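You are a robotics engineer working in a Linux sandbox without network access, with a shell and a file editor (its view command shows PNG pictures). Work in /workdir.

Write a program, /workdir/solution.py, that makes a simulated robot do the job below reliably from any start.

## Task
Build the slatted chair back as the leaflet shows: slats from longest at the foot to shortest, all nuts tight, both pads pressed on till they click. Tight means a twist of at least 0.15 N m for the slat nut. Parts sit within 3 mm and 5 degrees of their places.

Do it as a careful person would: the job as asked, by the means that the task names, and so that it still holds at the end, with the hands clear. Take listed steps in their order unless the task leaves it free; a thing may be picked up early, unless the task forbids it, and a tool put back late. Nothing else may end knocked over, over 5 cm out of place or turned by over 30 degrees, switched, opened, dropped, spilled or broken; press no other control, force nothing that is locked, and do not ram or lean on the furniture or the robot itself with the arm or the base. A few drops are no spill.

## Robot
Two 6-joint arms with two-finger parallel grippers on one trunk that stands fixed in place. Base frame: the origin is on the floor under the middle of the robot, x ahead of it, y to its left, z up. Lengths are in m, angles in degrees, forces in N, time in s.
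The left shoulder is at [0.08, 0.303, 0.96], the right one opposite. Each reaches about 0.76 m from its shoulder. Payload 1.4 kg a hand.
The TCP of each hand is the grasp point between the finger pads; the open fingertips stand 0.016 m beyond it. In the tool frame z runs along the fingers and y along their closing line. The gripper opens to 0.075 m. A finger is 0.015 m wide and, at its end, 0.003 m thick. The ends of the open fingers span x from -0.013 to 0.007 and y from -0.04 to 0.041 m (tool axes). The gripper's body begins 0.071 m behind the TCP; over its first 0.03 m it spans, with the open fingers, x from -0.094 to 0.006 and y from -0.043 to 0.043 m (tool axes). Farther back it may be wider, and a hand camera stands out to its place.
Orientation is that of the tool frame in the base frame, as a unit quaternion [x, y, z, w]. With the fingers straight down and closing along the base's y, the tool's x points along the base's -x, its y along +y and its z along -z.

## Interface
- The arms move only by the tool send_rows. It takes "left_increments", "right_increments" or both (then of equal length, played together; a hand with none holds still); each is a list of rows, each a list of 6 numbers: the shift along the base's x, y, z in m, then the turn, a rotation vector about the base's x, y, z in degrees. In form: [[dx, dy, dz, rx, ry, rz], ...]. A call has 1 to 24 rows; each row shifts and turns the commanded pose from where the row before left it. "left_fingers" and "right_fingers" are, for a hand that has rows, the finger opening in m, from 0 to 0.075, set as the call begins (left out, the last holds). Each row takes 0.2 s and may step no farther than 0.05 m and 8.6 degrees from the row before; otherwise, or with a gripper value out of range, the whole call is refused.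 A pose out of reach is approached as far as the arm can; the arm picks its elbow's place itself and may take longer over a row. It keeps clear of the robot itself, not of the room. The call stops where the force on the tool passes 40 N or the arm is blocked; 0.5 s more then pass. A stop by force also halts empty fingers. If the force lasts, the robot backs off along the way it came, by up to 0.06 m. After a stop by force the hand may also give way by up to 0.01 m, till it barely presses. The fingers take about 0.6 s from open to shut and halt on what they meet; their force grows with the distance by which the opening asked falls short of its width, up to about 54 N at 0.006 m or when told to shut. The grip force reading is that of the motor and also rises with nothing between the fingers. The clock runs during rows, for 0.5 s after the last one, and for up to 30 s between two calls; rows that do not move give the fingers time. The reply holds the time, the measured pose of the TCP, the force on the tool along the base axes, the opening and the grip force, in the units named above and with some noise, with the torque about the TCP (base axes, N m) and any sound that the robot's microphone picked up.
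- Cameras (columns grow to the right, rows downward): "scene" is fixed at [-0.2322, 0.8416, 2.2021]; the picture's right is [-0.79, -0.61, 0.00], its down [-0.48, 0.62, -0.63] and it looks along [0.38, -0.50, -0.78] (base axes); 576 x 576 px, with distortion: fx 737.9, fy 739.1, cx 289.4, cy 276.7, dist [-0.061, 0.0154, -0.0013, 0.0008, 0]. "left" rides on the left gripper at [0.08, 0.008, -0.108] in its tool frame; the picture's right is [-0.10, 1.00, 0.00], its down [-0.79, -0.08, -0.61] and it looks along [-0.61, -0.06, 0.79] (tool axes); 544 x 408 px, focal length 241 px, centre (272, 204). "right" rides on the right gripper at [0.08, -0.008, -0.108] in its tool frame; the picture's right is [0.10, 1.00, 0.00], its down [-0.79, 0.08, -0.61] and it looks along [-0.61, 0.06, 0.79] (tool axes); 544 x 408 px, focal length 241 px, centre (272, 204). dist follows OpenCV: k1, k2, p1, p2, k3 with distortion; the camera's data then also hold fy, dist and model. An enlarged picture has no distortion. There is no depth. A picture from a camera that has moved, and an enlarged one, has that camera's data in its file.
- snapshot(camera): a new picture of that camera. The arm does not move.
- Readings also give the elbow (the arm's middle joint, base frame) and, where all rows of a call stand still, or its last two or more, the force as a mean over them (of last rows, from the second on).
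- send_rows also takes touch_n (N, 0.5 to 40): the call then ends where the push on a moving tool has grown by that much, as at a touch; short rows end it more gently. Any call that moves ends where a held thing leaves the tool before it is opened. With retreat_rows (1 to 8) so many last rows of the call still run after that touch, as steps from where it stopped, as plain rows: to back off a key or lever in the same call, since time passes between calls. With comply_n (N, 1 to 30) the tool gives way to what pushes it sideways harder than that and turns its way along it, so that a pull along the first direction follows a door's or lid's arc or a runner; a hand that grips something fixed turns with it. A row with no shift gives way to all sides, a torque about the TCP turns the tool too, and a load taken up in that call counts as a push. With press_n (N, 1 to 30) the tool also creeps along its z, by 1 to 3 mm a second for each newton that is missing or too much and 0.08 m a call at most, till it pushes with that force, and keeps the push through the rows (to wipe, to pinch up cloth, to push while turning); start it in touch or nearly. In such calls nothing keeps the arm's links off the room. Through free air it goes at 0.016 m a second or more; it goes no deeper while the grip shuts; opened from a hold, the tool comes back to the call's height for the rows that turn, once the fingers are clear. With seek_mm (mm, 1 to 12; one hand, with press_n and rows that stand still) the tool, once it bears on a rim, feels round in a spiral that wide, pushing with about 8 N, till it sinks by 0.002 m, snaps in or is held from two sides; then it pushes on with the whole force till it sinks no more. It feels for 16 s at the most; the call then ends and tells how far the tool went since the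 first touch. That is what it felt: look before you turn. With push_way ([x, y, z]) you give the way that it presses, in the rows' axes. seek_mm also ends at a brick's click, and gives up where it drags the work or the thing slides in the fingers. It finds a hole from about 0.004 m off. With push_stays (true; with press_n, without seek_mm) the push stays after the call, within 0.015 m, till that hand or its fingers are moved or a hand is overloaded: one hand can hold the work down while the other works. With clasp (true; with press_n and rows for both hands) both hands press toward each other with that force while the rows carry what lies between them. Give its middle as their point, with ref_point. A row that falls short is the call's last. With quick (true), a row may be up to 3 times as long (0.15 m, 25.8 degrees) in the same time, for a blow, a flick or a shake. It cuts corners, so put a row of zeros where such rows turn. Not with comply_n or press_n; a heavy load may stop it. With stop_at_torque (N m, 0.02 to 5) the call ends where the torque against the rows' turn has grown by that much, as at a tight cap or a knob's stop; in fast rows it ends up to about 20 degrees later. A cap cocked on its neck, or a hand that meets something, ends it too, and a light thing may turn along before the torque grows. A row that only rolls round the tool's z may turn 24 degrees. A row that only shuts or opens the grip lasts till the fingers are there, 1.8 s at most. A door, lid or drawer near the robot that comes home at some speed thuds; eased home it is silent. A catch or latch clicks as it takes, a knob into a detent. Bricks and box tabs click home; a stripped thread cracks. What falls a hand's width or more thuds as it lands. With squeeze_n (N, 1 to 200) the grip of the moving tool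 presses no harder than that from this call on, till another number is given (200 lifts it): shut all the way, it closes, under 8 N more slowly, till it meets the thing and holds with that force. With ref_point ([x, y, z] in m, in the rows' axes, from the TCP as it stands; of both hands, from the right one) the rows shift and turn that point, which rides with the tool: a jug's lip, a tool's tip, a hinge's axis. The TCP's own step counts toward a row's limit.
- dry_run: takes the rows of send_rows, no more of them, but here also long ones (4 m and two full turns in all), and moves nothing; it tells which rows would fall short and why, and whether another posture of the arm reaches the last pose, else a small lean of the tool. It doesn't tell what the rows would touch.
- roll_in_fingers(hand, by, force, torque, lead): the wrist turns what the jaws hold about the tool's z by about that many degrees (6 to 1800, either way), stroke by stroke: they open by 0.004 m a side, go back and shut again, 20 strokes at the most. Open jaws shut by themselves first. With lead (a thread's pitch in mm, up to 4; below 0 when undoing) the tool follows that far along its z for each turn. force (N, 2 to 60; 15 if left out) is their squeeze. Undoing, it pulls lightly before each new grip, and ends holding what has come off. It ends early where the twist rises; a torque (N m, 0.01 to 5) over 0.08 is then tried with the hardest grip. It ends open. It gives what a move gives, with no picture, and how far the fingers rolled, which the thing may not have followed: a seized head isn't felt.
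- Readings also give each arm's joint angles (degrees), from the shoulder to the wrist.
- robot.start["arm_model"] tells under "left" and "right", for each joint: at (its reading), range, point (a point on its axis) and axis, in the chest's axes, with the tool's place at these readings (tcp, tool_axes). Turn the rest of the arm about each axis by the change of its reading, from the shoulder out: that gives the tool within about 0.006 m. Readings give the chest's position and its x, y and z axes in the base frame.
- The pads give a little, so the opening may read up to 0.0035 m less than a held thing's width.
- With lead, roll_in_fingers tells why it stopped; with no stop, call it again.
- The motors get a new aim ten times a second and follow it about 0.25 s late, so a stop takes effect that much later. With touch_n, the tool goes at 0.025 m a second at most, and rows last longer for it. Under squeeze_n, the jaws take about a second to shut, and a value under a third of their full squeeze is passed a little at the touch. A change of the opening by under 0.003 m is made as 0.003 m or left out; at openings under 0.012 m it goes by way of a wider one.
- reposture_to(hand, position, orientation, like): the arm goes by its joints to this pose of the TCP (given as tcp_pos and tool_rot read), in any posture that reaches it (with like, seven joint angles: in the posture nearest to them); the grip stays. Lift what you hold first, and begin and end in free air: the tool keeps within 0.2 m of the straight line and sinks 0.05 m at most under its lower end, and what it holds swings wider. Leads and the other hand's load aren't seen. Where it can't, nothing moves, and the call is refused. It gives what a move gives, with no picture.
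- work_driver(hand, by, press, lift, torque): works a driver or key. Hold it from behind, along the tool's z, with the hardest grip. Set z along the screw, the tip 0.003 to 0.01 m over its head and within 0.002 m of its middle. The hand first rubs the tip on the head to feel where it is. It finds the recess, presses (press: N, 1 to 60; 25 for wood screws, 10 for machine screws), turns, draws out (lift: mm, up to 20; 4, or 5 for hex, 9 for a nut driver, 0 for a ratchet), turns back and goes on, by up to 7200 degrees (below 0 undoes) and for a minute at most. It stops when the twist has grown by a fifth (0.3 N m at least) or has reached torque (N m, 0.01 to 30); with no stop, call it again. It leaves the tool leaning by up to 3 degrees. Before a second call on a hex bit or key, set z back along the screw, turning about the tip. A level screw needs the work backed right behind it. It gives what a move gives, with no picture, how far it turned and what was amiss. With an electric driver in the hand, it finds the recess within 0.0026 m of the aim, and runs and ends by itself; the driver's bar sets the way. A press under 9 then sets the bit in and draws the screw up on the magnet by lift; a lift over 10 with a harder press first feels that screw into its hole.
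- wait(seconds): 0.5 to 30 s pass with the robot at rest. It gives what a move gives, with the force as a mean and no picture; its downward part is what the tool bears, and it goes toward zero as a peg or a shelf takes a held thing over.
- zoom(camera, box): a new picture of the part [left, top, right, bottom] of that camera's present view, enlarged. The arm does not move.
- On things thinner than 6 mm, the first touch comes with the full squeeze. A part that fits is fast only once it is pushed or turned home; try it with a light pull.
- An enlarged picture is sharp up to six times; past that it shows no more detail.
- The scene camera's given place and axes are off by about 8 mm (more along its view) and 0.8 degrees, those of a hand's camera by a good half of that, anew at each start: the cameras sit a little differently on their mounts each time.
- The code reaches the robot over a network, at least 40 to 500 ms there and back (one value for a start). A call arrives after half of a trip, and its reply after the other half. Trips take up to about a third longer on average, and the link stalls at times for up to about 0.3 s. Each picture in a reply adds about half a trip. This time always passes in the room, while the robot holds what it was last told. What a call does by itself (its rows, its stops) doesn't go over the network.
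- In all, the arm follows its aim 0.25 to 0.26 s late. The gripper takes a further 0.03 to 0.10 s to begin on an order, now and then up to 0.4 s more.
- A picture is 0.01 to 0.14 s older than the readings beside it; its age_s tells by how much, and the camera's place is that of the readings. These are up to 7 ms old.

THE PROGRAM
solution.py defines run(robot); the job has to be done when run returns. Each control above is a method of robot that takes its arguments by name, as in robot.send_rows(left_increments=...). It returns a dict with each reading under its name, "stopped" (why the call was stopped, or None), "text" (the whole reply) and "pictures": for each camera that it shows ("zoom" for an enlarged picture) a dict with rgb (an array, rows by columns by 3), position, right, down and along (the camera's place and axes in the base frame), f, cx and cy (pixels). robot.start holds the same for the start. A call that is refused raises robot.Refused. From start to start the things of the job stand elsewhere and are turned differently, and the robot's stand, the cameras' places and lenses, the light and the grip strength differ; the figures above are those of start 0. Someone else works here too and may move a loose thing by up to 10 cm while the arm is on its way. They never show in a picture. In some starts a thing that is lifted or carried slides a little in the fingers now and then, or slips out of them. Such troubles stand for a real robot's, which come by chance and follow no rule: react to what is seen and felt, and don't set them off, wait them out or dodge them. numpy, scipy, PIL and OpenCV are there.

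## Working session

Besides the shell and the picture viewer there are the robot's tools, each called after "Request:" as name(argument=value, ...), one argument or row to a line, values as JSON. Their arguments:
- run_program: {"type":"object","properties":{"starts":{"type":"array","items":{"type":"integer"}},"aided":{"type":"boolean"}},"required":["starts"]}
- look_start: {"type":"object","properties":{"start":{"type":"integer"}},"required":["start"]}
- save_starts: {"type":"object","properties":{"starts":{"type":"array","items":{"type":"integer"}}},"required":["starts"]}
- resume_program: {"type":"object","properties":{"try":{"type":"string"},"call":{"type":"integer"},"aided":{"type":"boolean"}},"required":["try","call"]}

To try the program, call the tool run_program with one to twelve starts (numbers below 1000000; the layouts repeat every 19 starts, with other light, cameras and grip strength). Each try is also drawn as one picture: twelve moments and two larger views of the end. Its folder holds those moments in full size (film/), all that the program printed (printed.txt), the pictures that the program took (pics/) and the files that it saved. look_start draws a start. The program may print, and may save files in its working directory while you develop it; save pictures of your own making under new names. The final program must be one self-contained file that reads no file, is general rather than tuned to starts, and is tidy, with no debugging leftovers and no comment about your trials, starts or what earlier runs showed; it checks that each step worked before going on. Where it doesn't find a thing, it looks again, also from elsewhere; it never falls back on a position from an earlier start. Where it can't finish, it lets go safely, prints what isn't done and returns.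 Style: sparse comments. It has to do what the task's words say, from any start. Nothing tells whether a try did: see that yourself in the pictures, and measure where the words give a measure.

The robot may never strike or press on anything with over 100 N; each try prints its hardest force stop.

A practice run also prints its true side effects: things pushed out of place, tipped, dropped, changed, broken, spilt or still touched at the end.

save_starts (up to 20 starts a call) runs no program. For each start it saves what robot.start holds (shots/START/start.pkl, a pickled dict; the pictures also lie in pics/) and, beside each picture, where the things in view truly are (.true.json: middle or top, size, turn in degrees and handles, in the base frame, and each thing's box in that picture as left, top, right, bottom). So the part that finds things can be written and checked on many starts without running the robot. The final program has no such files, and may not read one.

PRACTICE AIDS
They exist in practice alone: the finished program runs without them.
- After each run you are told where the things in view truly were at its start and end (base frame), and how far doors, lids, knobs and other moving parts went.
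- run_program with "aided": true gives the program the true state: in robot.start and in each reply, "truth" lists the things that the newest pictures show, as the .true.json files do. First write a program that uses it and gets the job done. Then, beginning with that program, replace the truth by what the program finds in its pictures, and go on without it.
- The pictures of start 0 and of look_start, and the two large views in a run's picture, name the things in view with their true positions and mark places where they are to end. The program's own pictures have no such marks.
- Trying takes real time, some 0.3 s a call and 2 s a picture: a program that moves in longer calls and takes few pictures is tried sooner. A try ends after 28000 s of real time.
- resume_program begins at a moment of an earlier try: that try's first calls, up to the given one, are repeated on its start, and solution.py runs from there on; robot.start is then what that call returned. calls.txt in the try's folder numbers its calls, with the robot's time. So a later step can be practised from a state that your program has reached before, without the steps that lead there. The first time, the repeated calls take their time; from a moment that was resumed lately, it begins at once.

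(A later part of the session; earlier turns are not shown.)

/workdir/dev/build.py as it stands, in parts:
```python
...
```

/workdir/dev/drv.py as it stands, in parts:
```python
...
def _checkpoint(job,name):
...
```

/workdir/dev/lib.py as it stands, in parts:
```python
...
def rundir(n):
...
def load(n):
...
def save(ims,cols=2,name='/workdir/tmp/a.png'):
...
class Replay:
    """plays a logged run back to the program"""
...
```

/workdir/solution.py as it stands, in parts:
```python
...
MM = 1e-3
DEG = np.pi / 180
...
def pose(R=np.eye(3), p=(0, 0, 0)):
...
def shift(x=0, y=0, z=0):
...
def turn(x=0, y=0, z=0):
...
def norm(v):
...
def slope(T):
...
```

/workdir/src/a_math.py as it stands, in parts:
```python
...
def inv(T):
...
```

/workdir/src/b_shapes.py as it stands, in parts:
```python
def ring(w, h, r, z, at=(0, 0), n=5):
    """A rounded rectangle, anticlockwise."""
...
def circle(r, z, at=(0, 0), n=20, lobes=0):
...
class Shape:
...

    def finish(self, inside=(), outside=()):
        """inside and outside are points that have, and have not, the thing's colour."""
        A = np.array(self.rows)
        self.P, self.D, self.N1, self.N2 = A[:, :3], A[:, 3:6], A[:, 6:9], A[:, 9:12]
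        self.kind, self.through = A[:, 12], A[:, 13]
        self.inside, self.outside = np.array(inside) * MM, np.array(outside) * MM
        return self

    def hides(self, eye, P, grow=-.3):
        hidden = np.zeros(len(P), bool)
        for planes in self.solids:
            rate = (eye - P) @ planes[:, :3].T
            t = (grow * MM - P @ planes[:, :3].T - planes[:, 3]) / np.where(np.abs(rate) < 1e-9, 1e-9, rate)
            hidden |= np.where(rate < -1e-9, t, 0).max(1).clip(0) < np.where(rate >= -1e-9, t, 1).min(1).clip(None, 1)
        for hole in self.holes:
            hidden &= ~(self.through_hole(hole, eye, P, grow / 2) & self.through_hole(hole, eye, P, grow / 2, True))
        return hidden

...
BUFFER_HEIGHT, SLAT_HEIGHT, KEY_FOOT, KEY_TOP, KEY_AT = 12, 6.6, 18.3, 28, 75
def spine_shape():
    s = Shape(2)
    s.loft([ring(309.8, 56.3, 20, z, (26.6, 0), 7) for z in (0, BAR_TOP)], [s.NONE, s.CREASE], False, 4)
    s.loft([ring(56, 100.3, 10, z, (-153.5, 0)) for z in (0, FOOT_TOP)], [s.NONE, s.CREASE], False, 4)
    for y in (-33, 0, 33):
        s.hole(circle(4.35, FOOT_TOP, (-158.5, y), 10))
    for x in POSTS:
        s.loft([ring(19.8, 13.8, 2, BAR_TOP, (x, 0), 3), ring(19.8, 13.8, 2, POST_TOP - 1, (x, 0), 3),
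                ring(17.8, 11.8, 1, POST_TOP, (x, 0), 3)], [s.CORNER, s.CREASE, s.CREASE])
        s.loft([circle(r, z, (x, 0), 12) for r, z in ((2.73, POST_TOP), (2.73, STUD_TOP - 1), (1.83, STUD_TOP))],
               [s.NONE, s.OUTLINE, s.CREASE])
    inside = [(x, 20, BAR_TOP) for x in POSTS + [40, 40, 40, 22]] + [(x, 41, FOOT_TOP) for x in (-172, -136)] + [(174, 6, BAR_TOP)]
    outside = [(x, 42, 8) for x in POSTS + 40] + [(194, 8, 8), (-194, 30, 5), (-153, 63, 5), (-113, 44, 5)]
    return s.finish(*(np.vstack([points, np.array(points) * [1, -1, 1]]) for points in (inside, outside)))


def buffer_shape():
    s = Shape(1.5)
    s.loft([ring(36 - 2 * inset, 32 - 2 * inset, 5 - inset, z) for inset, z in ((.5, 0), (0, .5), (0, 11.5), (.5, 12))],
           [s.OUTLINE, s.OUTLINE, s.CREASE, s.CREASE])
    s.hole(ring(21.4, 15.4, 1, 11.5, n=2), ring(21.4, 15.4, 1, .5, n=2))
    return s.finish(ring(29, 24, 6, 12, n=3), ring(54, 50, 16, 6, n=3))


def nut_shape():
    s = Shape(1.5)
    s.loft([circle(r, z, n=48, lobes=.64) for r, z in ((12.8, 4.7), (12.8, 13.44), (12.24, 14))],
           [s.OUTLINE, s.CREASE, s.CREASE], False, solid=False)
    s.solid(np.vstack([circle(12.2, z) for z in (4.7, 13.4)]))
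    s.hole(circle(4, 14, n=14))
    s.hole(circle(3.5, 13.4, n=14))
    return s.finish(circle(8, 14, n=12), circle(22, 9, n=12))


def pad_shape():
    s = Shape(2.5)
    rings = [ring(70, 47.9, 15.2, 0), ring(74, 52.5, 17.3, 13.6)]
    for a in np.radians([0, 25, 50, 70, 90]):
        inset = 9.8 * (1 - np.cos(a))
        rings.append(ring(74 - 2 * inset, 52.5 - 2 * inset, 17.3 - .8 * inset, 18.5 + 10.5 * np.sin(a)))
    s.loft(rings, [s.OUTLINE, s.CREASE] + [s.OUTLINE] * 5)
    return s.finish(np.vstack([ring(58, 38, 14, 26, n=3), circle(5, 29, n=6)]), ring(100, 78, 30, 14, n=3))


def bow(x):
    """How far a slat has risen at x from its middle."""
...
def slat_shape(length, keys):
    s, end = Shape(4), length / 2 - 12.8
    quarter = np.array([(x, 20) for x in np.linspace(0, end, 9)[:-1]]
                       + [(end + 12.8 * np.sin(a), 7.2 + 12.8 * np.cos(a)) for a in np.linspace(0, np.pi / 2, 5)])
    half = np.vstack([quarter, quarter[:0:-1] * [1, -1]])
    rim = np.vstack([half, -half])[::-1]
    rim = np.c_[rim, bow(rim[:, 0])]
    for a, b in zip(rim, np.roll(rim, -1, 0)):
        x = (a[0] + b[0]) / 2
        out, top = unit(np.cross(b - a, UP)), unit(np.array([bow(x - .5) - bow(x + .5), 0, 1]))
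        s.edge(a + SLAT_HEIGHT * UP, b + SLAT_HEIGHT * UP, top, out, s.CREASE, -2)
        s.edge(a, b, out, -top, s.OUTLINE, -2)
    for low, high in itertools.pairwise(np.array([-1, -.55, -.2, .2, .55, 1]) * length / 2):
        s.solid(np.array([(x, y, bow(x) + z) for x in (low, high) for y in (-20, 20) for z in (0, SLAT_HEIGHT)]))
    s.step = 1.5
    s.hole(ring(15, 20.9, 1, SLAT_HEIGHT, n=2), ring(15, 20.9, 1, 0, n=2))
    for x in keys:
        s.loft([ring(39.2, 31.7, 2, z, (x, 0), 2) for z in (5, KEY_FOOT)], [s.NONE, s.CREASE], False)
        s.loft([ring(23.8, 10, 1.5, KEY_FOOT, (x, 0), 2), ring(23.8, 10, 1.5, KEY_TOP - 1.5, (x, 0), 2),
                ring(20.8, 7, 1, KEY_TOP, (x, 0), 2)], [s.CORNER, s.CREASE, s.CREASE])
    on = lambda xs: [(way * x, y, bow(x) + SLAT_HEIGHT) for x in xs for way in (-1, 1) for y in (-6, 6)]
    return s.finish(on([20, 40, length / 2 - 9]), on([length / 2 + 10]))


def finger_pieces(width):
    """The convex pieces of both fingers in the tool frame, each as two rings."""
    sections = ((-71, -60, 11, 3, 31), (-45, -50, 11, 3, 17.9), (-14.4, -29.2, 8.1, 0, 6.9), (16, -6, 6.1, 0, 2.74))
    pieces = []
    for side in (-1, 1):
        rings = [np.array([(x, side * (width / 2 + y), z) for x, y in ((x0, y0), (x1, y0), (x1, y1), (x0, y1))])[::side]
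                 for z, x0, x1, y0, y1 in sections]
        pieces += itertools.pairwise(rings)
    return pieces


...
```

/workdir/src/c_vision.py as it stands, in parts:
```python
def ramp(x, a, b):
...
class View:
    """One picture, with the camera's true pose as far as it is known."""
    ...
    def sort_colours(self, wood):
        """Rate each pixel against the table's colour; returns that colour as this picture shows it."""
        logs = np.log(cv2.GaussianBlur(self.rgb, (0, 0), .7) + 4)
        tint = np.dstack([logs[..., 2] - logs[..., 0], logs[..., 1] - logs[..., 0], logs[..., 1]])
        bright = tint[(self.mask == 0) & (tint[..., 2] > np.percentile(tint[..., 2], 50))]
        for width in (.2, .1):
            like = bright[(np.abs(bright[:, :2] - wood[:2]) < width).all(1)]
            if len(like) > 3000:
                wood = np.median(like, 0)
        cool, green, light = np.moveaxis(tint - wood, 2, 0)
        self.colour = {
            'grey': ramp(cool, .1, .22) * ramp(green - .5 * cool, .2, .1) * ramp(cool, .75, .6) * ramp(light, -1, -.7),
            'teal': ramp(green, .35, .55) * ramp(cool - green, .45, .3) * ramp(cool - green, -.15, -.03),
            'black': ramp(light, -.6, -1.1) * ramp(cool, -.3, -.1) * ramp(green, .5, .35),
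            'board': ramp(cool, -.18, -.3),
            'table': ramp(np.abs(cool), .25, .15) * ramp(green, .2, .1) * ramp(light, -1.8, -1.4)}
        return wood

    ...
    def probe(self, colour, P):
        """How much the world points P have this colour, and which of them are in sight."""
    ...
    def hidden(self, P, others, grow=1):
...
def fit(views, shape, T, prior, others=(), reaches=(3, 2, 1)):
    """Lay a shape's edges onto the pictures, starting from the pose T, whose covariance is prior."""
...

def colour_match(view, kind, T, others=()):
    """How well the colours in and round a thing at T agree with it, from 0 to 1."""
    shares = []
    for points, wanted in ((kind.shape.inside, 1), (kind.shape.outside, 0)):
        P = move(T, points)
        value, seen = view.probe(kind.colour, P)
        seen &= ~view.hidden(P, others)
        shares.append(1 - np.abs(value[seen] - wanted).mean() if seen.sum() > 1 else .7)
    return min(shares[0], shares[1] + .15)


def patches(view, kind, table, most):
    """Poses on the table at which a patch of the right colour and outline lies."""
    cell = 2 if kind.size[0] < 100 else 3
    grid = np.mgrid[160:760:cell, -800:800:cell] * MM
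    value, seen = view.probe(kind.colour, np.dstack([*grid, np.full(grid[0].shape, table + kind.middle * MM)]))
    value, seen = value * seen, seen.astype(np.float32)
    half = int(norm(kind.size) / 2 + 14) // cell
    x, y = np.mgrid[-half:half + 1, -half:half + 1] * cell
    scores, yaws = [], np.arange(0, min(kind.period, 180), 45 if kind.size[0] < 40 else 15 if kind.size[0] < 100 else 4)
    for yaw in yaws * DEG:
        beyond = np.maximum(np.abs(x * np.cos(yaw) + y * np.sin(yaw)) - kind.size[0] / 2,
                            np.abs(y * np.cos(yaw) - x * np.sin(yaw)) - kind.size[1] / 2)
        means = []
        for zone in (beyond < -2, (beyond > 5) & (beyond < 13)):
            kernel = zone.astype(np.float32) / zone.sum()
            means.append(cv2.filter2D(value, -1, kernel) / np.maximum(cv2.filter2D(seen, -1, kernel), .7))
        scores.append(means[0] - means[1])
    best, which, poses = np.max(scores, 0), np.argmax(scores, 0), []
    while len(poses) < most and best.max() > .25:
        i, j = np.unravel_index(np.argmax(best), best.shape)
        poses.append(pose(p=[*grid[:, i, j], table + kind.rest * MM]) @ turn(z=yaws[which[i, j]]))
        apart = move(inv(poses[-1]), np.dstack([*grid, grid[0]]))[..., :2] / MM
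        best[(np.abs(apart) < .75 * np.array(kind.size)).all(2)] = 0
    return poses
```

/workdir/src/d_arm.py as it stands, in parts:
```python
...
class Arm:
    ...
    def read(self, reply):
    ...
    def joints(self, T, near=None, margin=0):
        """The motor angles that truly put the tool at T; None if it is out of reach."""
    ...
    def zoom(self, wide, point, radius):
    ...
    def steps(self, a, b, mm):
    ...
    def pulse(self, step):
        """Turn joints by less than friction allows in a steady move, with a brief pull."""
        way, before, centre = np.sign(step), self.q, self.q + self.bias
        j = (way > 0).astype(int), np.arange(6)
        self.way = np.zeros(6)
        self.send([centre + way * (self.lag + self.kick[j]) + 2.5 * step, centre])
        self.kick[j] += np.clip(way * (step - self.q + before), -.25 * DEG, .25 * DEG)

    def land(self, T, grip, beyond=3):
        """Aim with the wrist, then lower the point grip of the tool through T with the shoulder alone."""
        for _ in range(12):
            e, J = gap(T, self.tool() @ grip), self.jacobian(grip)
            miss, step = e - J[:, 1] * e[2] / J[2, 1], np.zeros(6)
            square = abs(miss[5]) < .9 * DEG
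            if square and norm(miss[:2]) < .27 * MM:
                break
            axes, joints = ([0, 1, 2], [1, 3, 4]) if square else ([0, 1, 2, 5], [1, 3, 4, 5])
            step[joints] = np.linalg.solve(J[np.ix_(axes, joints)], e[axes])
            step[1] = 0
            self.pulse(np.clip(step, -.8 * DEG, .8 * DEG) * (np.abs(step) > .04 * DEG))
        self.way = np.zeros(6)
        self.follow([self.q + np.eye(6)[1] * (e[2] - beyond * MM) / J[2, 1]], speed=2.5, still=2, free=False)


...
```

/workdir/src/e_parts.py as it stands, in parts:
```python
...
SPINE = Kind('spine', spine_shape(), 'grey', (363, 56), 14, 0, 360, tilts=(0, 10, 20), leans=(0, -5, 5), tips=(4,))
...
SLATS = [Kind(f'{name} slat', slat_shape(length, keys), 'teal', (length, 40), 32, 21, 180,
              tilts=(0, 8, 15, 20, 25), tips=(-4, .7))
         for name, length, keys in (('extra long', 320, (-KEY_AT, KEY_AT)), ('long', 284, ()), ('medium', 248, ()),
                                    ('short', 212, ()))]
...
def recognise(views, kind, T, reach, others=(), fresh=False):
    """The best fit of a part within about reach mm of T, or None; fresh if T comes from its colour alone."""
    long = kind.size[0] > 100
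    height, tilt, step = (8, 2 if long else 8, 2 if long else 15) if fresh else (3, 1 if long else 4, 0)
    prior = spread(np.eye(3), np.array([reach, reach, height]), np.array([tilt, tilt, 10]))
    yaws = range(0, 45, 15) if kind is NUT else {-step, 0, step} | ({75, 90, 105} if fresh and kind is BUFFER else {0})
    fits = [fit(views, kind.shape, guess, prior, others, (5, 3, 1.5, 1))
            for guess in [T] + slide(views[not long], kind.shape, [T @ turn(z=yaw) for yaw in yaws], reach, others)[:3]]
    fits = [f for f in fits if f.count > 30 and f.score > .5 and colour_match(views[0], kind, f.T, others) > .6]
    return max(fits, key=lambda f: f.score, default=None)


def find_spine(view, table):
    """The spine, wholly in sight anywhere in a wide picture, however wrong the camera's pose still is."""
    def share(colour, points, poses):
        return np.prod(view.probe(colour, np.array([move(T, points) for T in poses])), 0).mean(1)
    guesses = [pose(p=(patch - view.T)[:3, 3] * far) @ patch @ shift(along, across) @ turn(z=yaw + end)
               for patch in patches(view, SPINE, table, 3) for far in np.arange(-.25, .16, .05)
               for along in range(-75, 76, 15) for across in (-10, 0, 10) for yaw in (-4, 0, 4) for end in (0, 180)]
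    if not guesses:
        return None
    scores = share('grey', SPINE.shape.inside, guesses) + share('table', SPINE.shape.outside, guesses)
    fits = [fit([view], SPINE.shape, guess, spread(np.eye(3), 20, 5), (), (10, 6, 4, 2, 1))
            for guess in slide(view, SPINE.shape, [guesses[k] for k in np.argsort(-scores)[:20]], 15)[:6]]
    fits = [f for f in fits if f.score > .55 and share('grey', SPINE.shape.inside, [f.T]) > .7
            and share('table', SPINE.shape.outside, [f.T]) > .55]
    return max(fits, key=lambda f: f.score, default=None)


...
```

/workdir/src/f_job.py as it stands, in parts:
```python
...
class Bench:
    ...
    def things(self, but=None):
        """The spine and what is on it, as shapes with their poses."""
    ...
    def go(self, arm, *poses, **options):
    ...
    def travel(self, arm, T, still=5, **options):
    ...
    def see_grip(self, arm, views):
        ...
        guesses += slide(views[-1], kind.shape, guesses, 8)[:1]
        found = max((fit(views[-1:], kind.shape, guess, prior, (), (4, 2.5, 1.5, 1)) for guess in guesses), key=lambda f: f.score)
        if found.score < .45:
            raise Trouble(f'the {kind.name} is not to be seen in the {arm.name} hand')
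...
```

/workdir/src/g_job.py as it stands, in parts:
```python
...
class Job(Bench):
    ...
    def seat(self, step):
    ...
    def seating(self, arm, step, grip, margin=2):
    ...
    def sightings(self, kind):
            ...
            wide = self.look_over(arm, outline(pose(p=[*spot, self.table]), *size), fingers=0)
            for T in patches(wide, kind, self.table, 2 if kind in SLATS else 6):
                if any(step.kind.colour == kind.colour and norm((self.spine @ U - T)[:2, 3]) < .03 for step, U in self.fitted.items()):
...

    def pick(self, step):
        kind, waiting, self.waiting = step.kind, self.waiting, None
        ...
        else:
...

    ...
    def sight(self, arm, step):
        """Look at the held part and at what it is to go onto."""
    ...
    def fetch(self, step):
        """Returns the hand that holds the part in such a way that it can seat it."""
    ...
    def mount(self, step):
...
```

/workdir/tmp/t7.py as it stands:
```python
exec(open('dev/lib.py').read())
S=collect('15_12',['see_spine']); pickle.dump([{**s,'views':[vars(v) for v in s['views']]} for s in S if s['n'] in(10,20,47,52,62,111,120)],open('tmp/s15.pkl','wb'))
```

```bash
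cd /workdir; cat > dev/ed.py <<'E'
def sub(f,a,b,n=1):
    f='/workdir/'+f; s=open(f).read(); assert s.count(a)==n,(f,a,s.count(a)); open(f,'w').write(s.replace(a,b))
def between(f,a,b,new):
    f='/workdir/'+f; s=open(f).read(); assert s.count(a)==1,(f,a,s.count(a)); i=s.index(a); j=s.index(b,i) if b else len(s); open(f,'w').write(s[:i]+new+s[j:])
E
python3 - <<'E'
exec(open('dev/ed.py').read())
between('src/b_shapes.py','    def finish(','    def hides(','''    def finish(self, inside=(), outside=()):
        """inside and outside are groups of points that have, and have not, the thing's colour."""
        A = np.array(self.rows)
        self.P, self.D, self.N1, self.N2 = A[:, :3], A[:, 3:6], A[:, 6:9], A[:, 9:12]
        self.kind, self.through = A[:, 12], A[:, 13]
        self.probes = [(np.array(group) * MM, wanted) for groups, wanted in ((inside, 1), (outside, 0)) for group in groups]
        return self

''')
sub('src/b_shapes.py',"s.finish(*(np.vstack([points, np.array(points) * [1, -1, 1]]) for points in (inside, outside)))","s.finish(*([np.vstack([points, np.array(points) * [1, -1, 1]])] for points in (inside, outside)))")
sub('src/b_shapes.py',"s.finish(ring(29, 24, 6, 12, n=3), ring(54, 50, 16, 6, n=3))","s.finish([ring(29, 24, 6, 12, n=3)], [ring(54, 50, 16, 6, n=3)])")
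sub('src/b_shapes.py',"s.finish(circle(8, 14, n=12), circle(22, 9, n=12))","s.finish([circle(8, 14, n=12)], [circle(22, 9, n=12)])")
sub('src/b_shapes.py',"s.finish(np.vstack([ring(58, 38, 14, 26, n=3), circle(5, 29, n=6)]), ring(100, 78, 30, 14, n=3))","s.finish([np.vstack([ring(58, 38, 14, 26, n=3), circle(5, 29, n=6)])], [ring(100, 78, 30, 14, n=3)])")
between('src/b_shapes.py',"    on = lambda xs","def finger_pieces",'''
    def across(x, z):
        return [(x, y, bow(x) + z) for y in (-6, 0, 6)]
    body = [(x, y, bow(x) + SLAT_HEIGHT) for x in (-110, -45, -20, 20, 45, 110) for y in (-14, 14) if abs(x) < end]
    return s.finish([body] + [across(way * (length / 2 - 6), SLAT_HEIGHT) for way in (-1, 1)],
                    [circle(3, SLAT_HEIGHT, n=4)] + [across(way * (length / 2 + 7), 3) for way in (-1, 1)])


''')
between('src/c_vision.py','def colour_match','def patches','''def colour_shares(view, kind, poses, others=()):
    """For each pose and each group of probes, how well the colours agree; nan where the group is out of sight."""
    poses, shares = np.array(poses), []
    for points, wanted in kind.shape.probes:
        P = points @ poses[:, :3, :3].transpose(0, 2, 1) + poses[:, None, :3, 3]
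        value, seen = view.probe(kind.colour, P)
        seen &= ~view.hidden(P.reshape(-1, 3), others).reshape(seen.shape)
        share = ((1 - np.abs(value - wanted)) * seen).sum(1) / np.maximum(seen.sum(1), 1)
        shares.append(np.where(seen.sum(1) > 1, share + .15 * (1 - wanted), np.nan))
    return np.array(shares).T


def colour_match(view, kind, T, others=(), unseen=.7):
    return np.nan_to_num(colour_shares(view, kind, [T], others), nan=unseen).min()


def centred(view, kind, T):
    """Slide a slat over its patch of colour until its hole and its ends agree."""
    ray = (T - view.T)[:3, 3]
    poses = [pose(p=ray / ray[2] * rise * MM) @ T @ turn(z=yaw) for rise in (0, 6, -6, -13, -20) for yaw in (0, -3, 3)]
    shifts = [shift(along, across) for along in range(-60, 61, 3) for across in (-8, -4, 0, 4, 8)]
    poses = np.array([U @ S for U in poses for S in shifts])
    scores = np.nan_to_num(colour_shares(view, kind, poses)).sum(1)
    best = poses[scores > scores.max() - .05]
    return best[np.argmin(np.linalg.norm(best[:, :3, 3] - np.median(best[:, :3, 3], 0), axis=1))]


''')
sub('src/e_parts.py',"colour_match(views[0], kind, f.T, others) > .6]","colour_match(views[0], kind, f.T, others, .7 * (not fresh)) > .6]")
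sub('src/e_parts.py',"    def share(colour, points, poses):","    (inside, _), (outside, _) = SPINE.shape.probes\n\n    def share(colour, points, poses):")
sub('src/e_parts.py',"SPINE.shape.inside","inside",2)
sub('src/e_parts.py',"SPINE.shape.outside","outside",2)
sub('src/f_job.py',"""        found = max((fit(views[-1:], kind.shape, guess, prior, (), (4, 2.5, 1.5, 1)) for guess in guesses), key=lambda f: f.score)
""","""        views = views if kind in SLATS else views[-1:]
        found = max((fit(views, kind.shape, guess, prior, self.things(), (4, 2.5, 1.5, 1)) for guess in guesses), key=lambda f: f.score)
""")
between('src/g_job.py',"            for T in patches(wide, kind","    def pick(",'''            for T in patches(wide, kind, self.table, 6):
                T = centred(wide, kind, T) if kind in SLATS else T
                if any(step.kind.colour == kind.colour and norm((self.spine @ U - T)[:2, 3]) < .03 for step, U in self.fitted.items()):
                    continue
                if colour_match(wide, kind, T, self.things(), 0) > .5:
                    views = [wide, arm.zoom(wide, (T @ shift(z=8))[:3, 3], min(70, kind.size[0] + 10))]
                    if found := recognise(views, kind, T, 12, self.things(), fresh=True):
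                        yield found.T, wide

''')
sub('src/d_arm.py',"        for _ in range(12):\n            e, J","        for tolerance in np.linspace(.22, .5, 10):\n            e, J")
sub('src/d_arm.py',"norm(miss[:2]) < .27 * MM","norm(miss[:2]) < tolerance * MM")
sub('src/d_arm.py',"self.kick[j] += np.clip(way * (step - self.q + before), -.25 * DEG, .25 * DEG)","self.kick[j] += np.clip(way * (step - self.q + before), -.15 * DEG, .2 * DEG)")
E
cat > tmp/t9.py <<'E'
exec(open('dev/lib.py').read())
import copy
r=Replay('18_12'); G={}; src=open(rundir('18_12')+'/solution.py').read(); os.chdir('tmp'); open('trace.txt','w'); exec(compile(src,'p','exec'),G); out=[]
snap=G['Arm'].snapshot
def s(a):
    v=snap(a); out.append((r.n,dict(vars(v)),G['_G']['job'].table)); return v
G['Arm'].snapshot=s
try: G['run'](r)
except End: pass
pickle.dump([o for o in out if o[0] in(139,142,144,181,184,221)],open('v18.pkl','wb'))
E
time python3 tmp/t9.py
cat > tmp/t10.py <<'E'
exec(open('dev/lib.py').read())
for n,d,table in pickle.load(open('tmp/v18.pkl','rb')):
    v=View.__new__(View); v.__dict__.update(d)
    for kind in SLATS:
        t=time.time(); P=patches(v,kind,table,6); t1=time.time()-t
        for T in P:
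            U=centred(v,kind,T); m=colour_match(v,kind,U,(),0)
            if m>.3:
                f=recognise([v,v],kind,U,12,(),True)
                print(n,kind.name,U[:3,3]/MM,'%.2f'%m,f and (f.T[:3,3]/MM,'%.2f slope %.1f'%(f.score,slope(f.T))),'t %.1f %.1f'%(t1,time.time()-t))
E
python3 tmp/t10.py
```

```text
FAILED Trouble('the medium slat is not on its seat')
139 extra long slat [370.14 158.38 759.55] 0.61 None t 1.3 1.5
139 long slat [356.05 329.46 752.55] 0.39 None t 1.1 1.3
139 medium slat [372.36 300.69 759.55] 0.43 None t 1.2 1.4
139 medium slat [381.09 318.19 745.55] 0.38 None t 1.2 1.5
139 short slat [370.   239.   765.55] 0.47 None t 0.9 1.0
139 short slat [475.02 171.59 745.55] 0.56 None t 0.9 1.2
142 medium slat [416.3  148.82 752.55] 0.54 None t 1.2 1.3
142 short slat [414.85 167.66 771.55] 0.58 None t 0.8 0.9
144 extra long slat [373.07 167.42 765.55] 0.93 (array([370.73, 163.66, 768.  ]), '0.77 slope 0.5') t 1.2 1.4
144 medium slat [373.   303.84 765.55] 0.97 (array([371.67, 303.07, 767.55]), '0.83 slope 0.7') t 1.2 1.3
144 medium slat [446.33 136.33 745.55] 0.34 None t 1.2 1.4
144 medium slat [365.46 264.14 759.55] 0.64 None t 1.2 1.6
144 short slat [372.79 231.01 765.55] 1.00 (array([371.21, 232.83, 767.54]), '0.83 slope 0.3') t 0.9 1.0
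144 short slat [481.91 183.96 752.55] 0.62 None t 0.9 1.1
181 extra long slat [315.82   8.68 765.55] 0.44 (array([316.51,  16.25, 769.99]), '0.53 slope 0.7') t 1.2 1.4
181 short slat [373.   232.   765.55] 0.64 None t 0.9 1.0
181 short slat [303.41 -14.53 745.55] 0.40 None t 0.9 1.1
184 medium slat [373.   304.   765.55] 1.00 (array([371.67, 303.29, 767.64]), '0.84 slope 0.6') t 1.3 1.4
184 medium slat [365.47 264.04 759.55] 0.63 None t 1.3 1.5
184 short slat [372.79 231.01 765.55] 0.99 (array([371.39, 233.05, 767.37]), '0.82 slope 0.4') t 0.9 1.0
221 long slat [370.   374.   765.55] 0.85 (array([371.34, 371.95, 769.28]), '0.84 slope 1.3') t 1.0 1.2
221 short slat [370.21 228.01 765.55] 0.95 (array([370.15, 231.34, 768.52]), '0.83 slope 0.5') t 0.9 1.0
real	0m18.366s
user	0m17.889s
sys	0m0.710s
```

```bash
cd /workdir; cat > tmp/t11.py <<'E'
exec(open('dev/lib.py').read())
ims=[]
for n,d,table in pickle.load(open('tmp/v18.pkl','rb'))[:4]:
    v=View.__new__(View); v.__dict__.update(d)
    ims+=[np.dstack([v.colour['teal']*255]*3).astype(np.uint8)[:230]]
    logs=np.log(cv2.GaussianBlur(v.rgb,(0,0),.7)+4); tint=np.dstack([logs[...,2]-logs[...,0],logs[...,1]-logs[...,0],logs[...,1]])
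    print(n,[(p,v.rgb[p[1],p[0]],tint[p[1],p[0]]) for p in {139:[(130,85),(350,60),(480,60)],142:[(40,90),(120,70),(250,60),(480,60)],144:[(240,60)],181:[(160,60),(200,150)]}[n]])
save(ims,2)
E
python3 tmp/t11.py
```

```text
139 [((130, 85), array([ 69., 102., 109.], dtype=float32), array([0.43, 0.37, 4.66], dtype=float32)), ((350, 60), array([ 57.,  98., 103.], dtype=float32), array([0.57, 0.51, 4.63], dtype=float32)), ((480, 60), array([149., 139., 122.], dtype=float32), array([-0.19, -0.06,  4.96], dtype=float32))]
142 [((40, 90), array([ 88., 114., 120.], dtype=float32), array([0.3 , 0.25, 4.78], dtype=float32)), ((120, 70), array([100., 128., 133.], dtype=float32), array([0.27, 0.23, 4.88], dtype=float32)), ((250, 60), array([ 83., 114., 120.], dtype=float32), array([0.36, 0.3 , 4.78], dtype=float32)), ((480, 60), array([144., 135., 121.], dtype=float32), array([-0.16, -0.06,  4.93], dtype=float32))]
144 [((240, 60), array([ 49.,  96., 102.], dtype=float32), array([0.68, 0.63, 4.61], dtype=float32))]
181 [((160, 60), array([ 68., 103., 110.], dtype=float32), array([0.47, 0.41, 4.67], dtype=float32)), ((200, 150), array([49., 44., 42.], dtype=float32), array([-0.09, -0.05,  4.4 ], dtype=float32))]
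```

View /workdir/tmp/a.png

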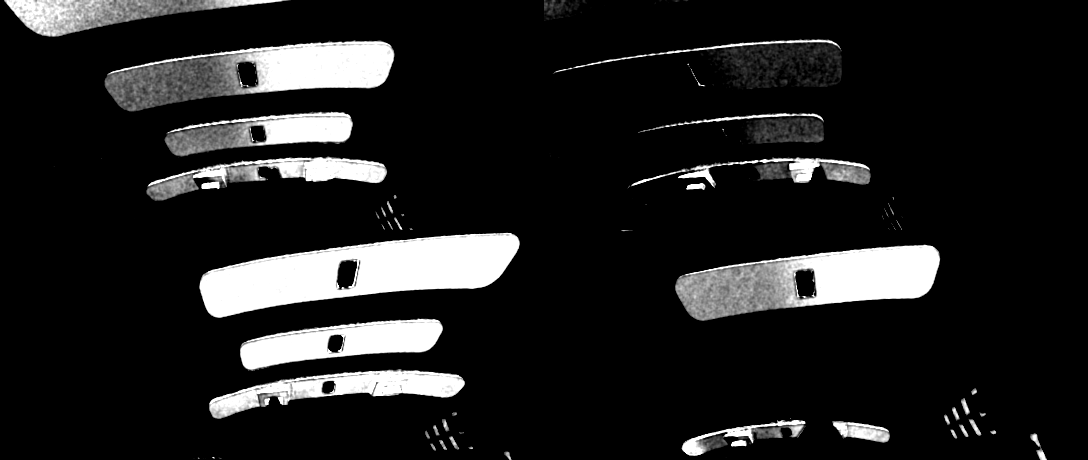

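```bash
cd /workdir; python3 - <<'E'
exec(open('dev/ed.py').read())
sub('src/c_vision.py',"""'teal': ramp(green, .35, .55) * ramp(cool - green, .45, .3) * ramp(cool - green, -.15, -.03),""",
"""'teal': ramp(green, .14, .22) * ramp(green - cool / 3, .05, .11) * ramp(cool - green, .45, .3) * ramp(cool - green, -.15, -.03),""")
E
ls shots | head -30 | tr '\n' ' '; cat > tmp/t12.py <<'E'
exec(open('dev/lib.py').read())
ims=[]
for n,d,table in pickle.load(open('tmp/v18.pkl','rb'))[:2]:
    v=View.__new__(View); v.__dict__.update(d); v.sort_colours(np.array([-.25,-.07,5.]))
    ims+=[v.rgb.astype(np.uint8),np.dstack([v.colour['teal']*255,v.colour['grey']*255,v.colour['black']*255]).astype(np.uint8)]
for s in (1,2,3,5,7,8,9,11,14,16):
    st=pickle.load(open(f'shots/{s}/start.pkl','rb'))
    class L: reply=st
    a=Arm(L,'left'); v=View(st['pictures']['left'],a); v.sort_colours(a.wood)
    ims+=[v.rgb.astype(np.uint8),np.dstack([v.colour['teal']*255,v.colour['grey']*255,v.colour['black']*255]).astype(np.uint8)]
save([cv2.resize(i[:290],None,fx=.5,fy=.5,interpolation=cv2.INTER_AREA) for i in ims],6)
E
python3 tmp/t12.py
```

```text
0 1 10 11 12 13 14 15 16 17 18 2 3 4 5 6 7 8 9 
```

View /workdir/tmp/a.png

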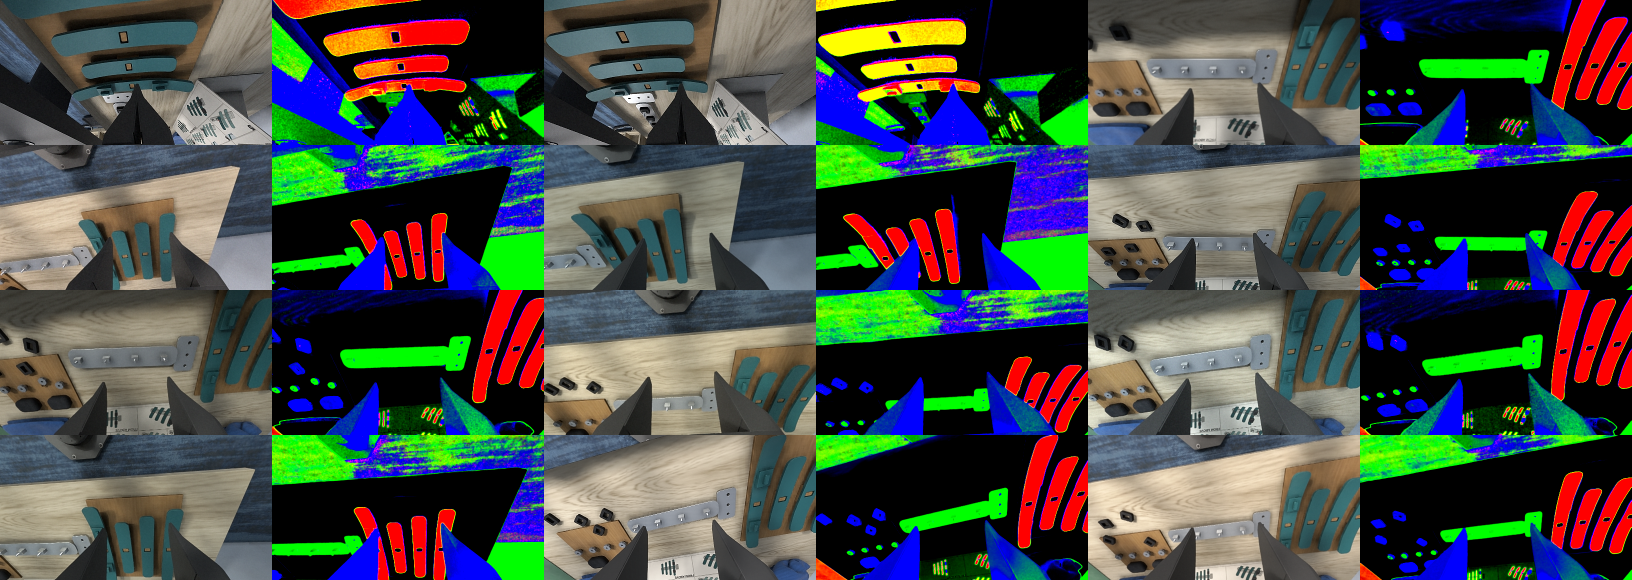

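```bash
cd /workdir; python3 - <<'E'
exec(open('dev/ed.py').read())
between('src/c_vision.py',"        self.colour = {","            'black'","""        teal = ramp(green, .14, .22) * ramp(green - cool / 3, .05, .11) * ramp(cool - green, .45, .3) * ramp(cool - green, -.15, -.03)
        self.colour = {
            'teal': teal,
            'grey': ramp(cool, .1, .22) * ramp(green - .5 * cool, .2, .1) * ramp(cool, .75, .6) * ramp(light, -1, -.7) * (1 - teal),
""")
E
cat > dev/e12.py <<'E'
def _extra(r): return [l for l in r['text'].split('\n') if not l.startswith(('left_','right_','chest','time','right joints','left joints'))]
@_guard
def run(job):
    for step in job.steps[:8]:
        if step not in job.fitted: job.mount(step)
    step=job.steps[8]; _checkpoint(job,'nut 1')
    arm=job.fetch(step); _checkpoint(job,'insert nut 1')
    spin=inv(job.seat(step))@job.seating(arm,step,arm.grip,0)[1]
    place=lambda h: shift(z=step.travel+h)@job.seat(step)@spin
    tool=lambda h: place(h)@inv(arm.grip)
    job.travel(arm,tool(0)); job.sight(arm,step)
    for d in (0,3,-3,1.5,0):
        job.go(arm,tool(11)); job.go(arm,tool(4),speed=4,still=4); job.sight(arm,step)
        arm.land(shift(0,d)@place(0),arm.grip); job.go(arm,shift(0,d)@tool(-7),speed=3,free=False); job.sight(arm,step)
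    _checkpoint(job,'landed')
E
python3 dev/build.py dev/e12.py 18_12 "long slat"; cat > dev/tr.sh <<'E'
#!/bin/bash
# tr.sh run_start [extra pattern to hide]
f=$(ls -d /workdir/runs/$(printf %03d ${1%_*})_start${1#*_})/trace.txt
grep -v "grip change\|spine change\|^  \+File\|^    \+[a-z~^]\|land from\|^$${2:+\|$2}" $f | cut -c1-150
E
chmod +x dev/tr.sh
```

```text
resume 018_start12 call 270
```

Request:
resume_program(
  try="018_start12",
  call=270,
  aided=true,
)

```text
start 12: the program ran to its end; ended at 593 s after 109 calls; force stops 0; side effects: back slat3 is still touched; picture: runs/019_start12/film.png
truly, at the start (base frame, m): backrest spine middle [0.395, -0.072, 0.764], turned -90.0 degrees; rubber buffer middle [0.312, -0.371, 0.746], turned 12.0 degrees; extra long slat middle [0.395, 0.163, 0.778], turned -90.0 degrees; rubber buffer middle [0.346, -0.312, 0.746], turned 100.0 degrees; long slat middle [0.395, 0.373, 0.774], turned -90.0 degrees; rubber buffer middle [0.352, -0.433, 0.752], turned 17.0 degrees; medium slat middle [0.395, 0.303, 0.772], turned -90.0 degrees; rubber buffer middle [0.395, -0.503, 0.755], turned -90.0 degrees; short slat middle [0.395, 0.233, 0.769], turned -90.0 degrees; slat nut middle [0.458, -0.311, 0.762], turned -90.0 degrees; slat nut middle [0.458, -0.375, 0.762], turned -90.0 degrees; slat nut middle [0.458, -0.439, 0.762], turned -90.0 degrees; slat nut middle [0.458, -0.503, 0.762], turned -90.0 degrees; lumbar pad middle [0.532, -0.347, 0.763], turned 0.0 degrees; lumbar pad middle [0.532, -0.467, 0.763], turned 0.0 degrees; slat board middle [0.395, 0.268, 0.753], turned -90.0 degrees
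truly, at the end (base frame, m): backrest spine middle [0.336, -0.072, 0.764], turned -91.0 degrees; rubber buffer middle [0.335, -0.144, 0.762], turned 89.0 degrees; extra long slat middle [0.338, 0.017, 0.785], turned -91.0 degrees; rubber buffer middle [0.337, 0.016, 0.762], turned 89.0 degrees; long slat middle [0.337, -0.063, 0.781], turned -90.0 degrees; rubber buffer middle [0.334, -0.223, 0.762], turned 90.0 degrees; medium slat middle [0.336, -0.143, 0.779], turned -91.0 degrees; rubber buffer middle [0.336, -0.064, 0.762], turned -90.0 degrees; short slat middle [0.332, 0.086, 0.807], turned -91.0 degrees; slat nut middle [0.458, -0.503, 0.762], turned -90.0 degrees; lumbar pad middle [0.532, -0.347, 0.763], turned 0.0 degrees; lumbar pad middle [0.532, -0.467, 0.763], turned 0.0 degrees; slat board middle [0.395, 0.268, 0.753], turned -90.0 degrees; backrest leaflet middle [0.686, -0.071, 0.873], turned -90.0 degrees
FAILED TypeError("can't multiply sequence by non-int of type 'numpy.bool'")
```

```bash
cd /workdir; dev/tr.sh 19_12 "pushed"
```

```text
   0  417.7 ===== long slat
  14  451.2 recognise long slat 0.82 n 478 [373.69 372.41 768.06] yaw -0.4 slope 0.2 moved [0.87 2.62 2.51 0.14 0.2  2.56]
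  14  451.2 plan [373.69 372.41 768.06] yaw -0.4 slope 0.2 cost 0.9 ('left', 'tool yaw -0 tilt -0 lean 0')
  17  457.8 recognise long slat 0.85 n 302 [374.84 372.61 767.1 ] yaw -0.3 slope 0.3 moved [ 1.15  0.2  -0.95  0.07 -0.05  0.1 ]
  17  457.8 plan [374.84 372.61 767.1 ] yaw -0.3 slope 0.3 cost 0.6 ('left', 'tool yaw -0 tilt -0 lean 0')
  20  463.6 grasp left miss [ 1.14  1.72 -0.7   0.   -0.01  0.35] width 39.300000000000004
  23  465.6 insert left
  26  470.8 sight: part at [-5.48 -4.02 38.6  -0.39  0.81]
  31  476.8 sight: part at [ 3.12  1.48  4.23  0.55 -0.6 ]
  37  484.6 landed    [-0.67  1.21 -3.1   0.31  0.7   0.2 ] pulses 5 [-1.83  2.69 -0.31]
  38  486.6 pushed: miss [1.39 1.27 2.69 0.21 0.22 0.29] force [0.17 0.33 3.67]
  40  486.6 sight: part at [ 1.16  0.33 -6.59  0.38  0.72]
  41  489.0 pushed: miss [ 0.96  0.47  4.56 -0.18 -0.04  0.22] force [ 2.15 -2.41  2.93]
  45  492.5 recognise long slat 0.86 n 179 [312.34 -66.34 774.58] yaw -0.9 slope 0.3 moved [ 1.24  0.17  0.39 -0.12 -0.2   0.44]
  45  492.5 checked [ 1.24  0.17  0.39 -0.12 -0.2   0.44]
  45  492.5 ===== medium slat
  49  499.5 recognise medium slat 0.84 n 380 [374.03 302.07 768.63] yaw -0.5 slope 0.1 moved [ 0.81  2.22  3.08  0.06 -0.07 -3.5 ]
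  49  499.5 plan [374.03 302.07 768.63] yaw -0.5 slope 0.1 cost 1.8 ('left', 'tool yaw -1 tilt 15 lean 0')
  52  506.4 recognise medium slat 0.79 n 280 [374.67 299.96 767.73] yaw -0.7 slope 0.4 moved [ 0.64 -2.11 -0.89  0.35  0.08 -0.15]
  52  506.4 plan [374.67 299.96 767.73] yaw -0.7 slope 0.4 cost 1.4 ('left', 'tool yaw -1 tilt 15 lean 0')
  55  512.3 grasp left miss [-1.32  0.62  0.1  -0.03 -0.09  0.22] width 39.300000000000004
  58  514.5 insert left
  61  519.9 sight: part at [-1.18  2.2  36.43 -0.15  0.39]
  66  525.6 sight: part at [ 1.45 -0.42  5.72 -0.25 -0.05]
  70  531.4 landed    [-0.06  0.64 -0.53  0.11  0.54  0.16] pulses 3 [-0.63  1.18 -0.06]
  71  533.4 pushed: miss [ 0.58 -0.09  3.02  0.   -0.01  0.08] force [ 0.2  -0.24  1.15]
  73  533.4 sight: part at [ 1.06 -0.15 -6.31  0.51 -0.19]
  74  535.6 pushed: miss [ 0.54 -0.55  4.66 -0.11 -0.52 -0.04] force [ 2.04 -3.34  2.79]
  78  539.1 recognise medium slat 0.85 n 174 [ 310.99 -147.19  775.79] yaw -1.2 slope 0.1 moved [ 1.   -0.26  0.96  0.37 -0.27  0.14]
  78  539.1 checked [ 1.   -0.26  0.96  0.37 -0.27  0.14]
  78  539.1 ===== short slat
  82  546.4 recognise short slat 0.79 n 383 [370.48 233.03 768.34] yaw -0.6 slope 0.8 moved [ 0.48  2.03  2.79  0.66  0.51 -0.61]
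  82  546.4 plan [370.48 233.03 768.34] yaw -0.6 slope 0.8 cost 8.1 ('left', 'tool yaw -1 tilt -1 lean 1')
  85  553.5 recognise short slat 0.86 n 294 [373.48 231.58 766.61] yaw -0.4 slope 0.3 moved [ 3.   -1.45 -1.73 -0.44 -0.24  0.22]
  85  553.5 plan [373.48 231.58 766.61] yaw -0.4 slope 0.3 cost 7.7 ('left', 'tool yaw -0 tilt -0 lean 0')
  88  559.0 grasp left miss [ 0.14  0.04  1.85 -0.01 -0.26 -0.01] width 39.0
  91  561.3 relay left
  94  565.4 sight: part at [  2.72 308.17  33.38  -0.64   0.43]
  96  569.5 pushed: miss [-4.04  0.12  2.2   0.5   0.69 -0.28] force [-1.47  0.46  4.63]
  98  573.2 plan [312.17  88.51 755.24] yaw -1.3 slope 1.3 cost 1.4 ('right', 'tool yaw -1 tilt -1 lean 1')
 103  584.8 recognise short slat 0.85 n 254 [311.62  88.88 755.49] yaw -1.3 slope 0.6 moved [-0.55  0.37  0.25 -0.16 -0.72 -0.01]
 103  584.8 plan [311.62  88.88 755.49] yaw -1.3 slope 0.6 cost 5.4 ('right', 'tool yaw -1 tilt -0 lean 0')
 106  590.6 grasp right miss [ 0.94 -0.78  1.81  0.1  -0.38 -0.13] width 39.0
 109  593.1 insert right
 109  593.1 Traceback (most recent call last):
TypeError: can't multiply sequence by non-int of type 'numpy.bool'
```

```bash
cd /workdir; python3 - <<'E'
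exec(open('dev/ed.py').read())
between('src/f_job.py',"            straight_up =","        if arm.astray","""            poses = [halfway, high] if high[2, 3] > halfway[2, 3] and arm.joints(halfway) is not None else [high]
            self.go(arm, *poses, still=still, **options)
""")
E
python3 dev/build.py dev/e12.py 19_12 "insert short slat"
```

```text
resume 019_start12 call 379
```

Request:
resume_program(
  try="019_start12",
  call=379,
  aided=true,
)

```text
start 12: the program ran to its end; ended at 699 s after 91 calls; force stops 0; side effects: back nut3 is still touched; picture: runs/020_start12/film.png
truly, at the start (base frame, m): backrest spine middle [0.395, -0.072, 0.764], turned -90.0 degrees; rubber buffer middle [0.312, -0.371, 0.746], turned 12.0 degrees; extra long slat middle [0.395, 0.163, 0.778], turned -90.0 degrees; rubber buffer middle [0.346, -0.312, 0.746], turned 100.0 degrees; long slat middle [0.395, 0.373, 0.774], turned -90.0 degrees; rubber buffer middle [0.352, -0.433, 0.752], turned 17.0 degrees; medium slat middle [0.395, 0.303, 0.772], turned -90.0 degrees; rubber buffer middle [0.395, -0.503, 0.755], turned -90.0 degrees; short slat middle [0.395, 0.233, 0.769], turned -90.0 degrees; slat nut middle [0.458, -0.311, 0.762], turned -90.0 degrees; slat nut middle [0.458, -0.375, 0.762], turned -90.0 degrees; slat nut middle [0.458, -0.439, 0.762], turned -90.0 degrees; slat nut middle [0.458, -0.503, 0.762], turned -90.0 degrees; lumbar pad middle [0.532, -0.347, 0.763], turned 0.0 degrees; lumbar pad middle [0.532, -0.467, 0.763], turned 0.0 degrees; slat board middle [0.395, 0.268, 0.753], turned -90.0 degrees
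truly, at the end (base frame, m): backrest spine middle [0.33, -0.075, 0.765], turned -89.0 degrees; rubber buffer middle [0.331, -0.147, 0.762], turned 91.0 degrees; extra long slat middle [0.328, 0.014, 0.785], turned -91.0 degrees; rubber buffer middle [0.327, 0.013, 0.762], turned 92.0 degrees; long slat middle [0.33, -0.066, 0.782], turned -88.0 degrees; rubber buffer middle [0.333, -0.226, 0.762], turned 92.0 degrees; medium slat middle [0.332, -0.146, 0.779], turned -89.0 degrees; rubber buffer middle [0.329, -0.067, 0.762], turned -88.0 degrees; short slat middle [0.333, -0.226, 0.776], turned -89.0 degrees; slat nut middle [0.458, -0.311, 0.762], turned -90.0 degrees; slat nut middle [0.328, 0.014, 0.789], turned -90.0 degrees; lumbar pad middle [0.532, -0.347, 0.763], turned 0.0 degrees; lumbar pad middle [0.532, -0.467, 0.763], turned 0.0 degrees; slat board middle [0.395, 0.268, 0.753], turned -90.0 degrees; backrest leaflet middle [0.686, -0.071, 0.873], turned -90.0 degrees; buffer board middle [0.47, -0.407, 0.751], turned -90.0 degrees
FAILED Refused('row 1 steps farther than a row can; nothing moved')
```

```bash
cd /workdir; dev/tr.sh 20_12
```

```text
   0  593.3 ===== short slat
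   3  595.2 insert right
   7  600.7 sight: part at [-0.58 -2.8  32.07 -0.94  0.07]
  12  606.0 sight: part at [ 2.69  1.56  2.02  0.74 -0.06]
  16  611.4 landed    [ 0.22 -0.18 -1.2   0.2   0.75  0.55] pulses 3 [-0.3  -0.2   0.47]
  17  613.4 pushed: miss [ 0.35  0.35  2.39  0.16 -0.04 -0.21] force [-0.26 -0.47  2.14]
  19  613.4 sight: part at [ 0.71  0.   -6.88 -0.24  0.37]
  20  615.7 pushed: miss [ 1.65  0.52  3.08 -0.17  0.17 -0.16] force [ 1.78 -0.28  6.76]
  24  619.2 recognise short slat 0.86 n 162 [ 307.83 -224.55  774.54] yaw -1.5 slope 0.3 moved [ 0.86  0.06  0.07 -0.02 -0.1  -0.39]
  24  619.2 checked [ 0.86  0.06  0.07 -0.02 -0.1  -0.39]
  27  622.9 recognise nut 0.78 n 272 [ 436.87 -508.2   758.78] yaw 0.1 slope 1.0 moved [-1.13 -0.2   1.24  0.07 -1.04  0.07]
  27  622.9 plan [ 436.87 -508.2   758.78] yaw 0.1 slope 1.0 cost 0.4 ('right', 'tool yaw -45 tilt 1 lean 1')
  30  627.7 recognise nut 0.78 n 290 [ 434.17 -507.89  760.62] yaw -0.2 slope 1.7 moved [-2.7   0.32  1.84 -0.43 -0.58 -0.28]
  30  627.7 plan [ 434.17 -507.89  760.62] yaw -0.2 slope 1.7 cost 0.3 ('right', 'tool yaw -45 tilt 1 lean 1')
  33  634.1 grasp right miss [ 0.65 -0.82  1.43 -0.02 -0.18 -0.23] width 25.0
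  40  642.9 sight: part at [-6.78  1.98 20.22 -1.66  0.67]
  44  648.0 sight: part at [ 1.18 -1.89  5.09  0.29  0.52]
  47  652.6 landed    [-0.14 -0.06 -1.06 -0.27  0.77 -0.39] pulses 2 [-0.68  0.    1.06]
  48  654.6 pushed: miss [ 1.87  0.99  2.36  0.24 -0.01 -0.37] force [ 1.7   1.59 -0.45]
  50  654.6 sight: part at [ 1.54  0.13 -5.12 -0.11  0.6 ]
  54  660.0 sight: part at [ 1.44 -1.08 -9.38 -1.19  1.07]
  65  672.7 landed    [ 2.64 -1.51 -9.95  1.06  1.1   0.42] pulses 10 [ 1.53  2.31 -5.12]
  66  674.7 pushed: miss [ 1.96 -1.59 -3.16  0.1   0.19 -0.31] force [ 2.32  1.89 -2.64]
  68  674.7 sight: part at [ 1.22 -1.1  -9.13 -0.53  1.39]
  72  679.0 sight: part at [ 1.41 -1.17 -9.14  0.83 -1.09]
  83  691.8 landed    [ 1.24  2.29 -9.83  0.42  0.6  -0.57] pulses 10 [ 1.58  3.3  -4.74]
  84  693.6 pushed: miss [ 0.96  1.51 -3.14  0.32  0.4  -0.51] force [ 2.54  3.52 -3.86]
  86  693.6 sight: part at [ 1.32 -1.17 -9.14  0.37 -0.83]
  90  698.4 sight: part at [ 1.36 -1.27 -9.16  0.94 -1.02]
  90  698.4 Traceback (most recent call last):
Refused: row 1 steps farther than a row can; nothing moved
```

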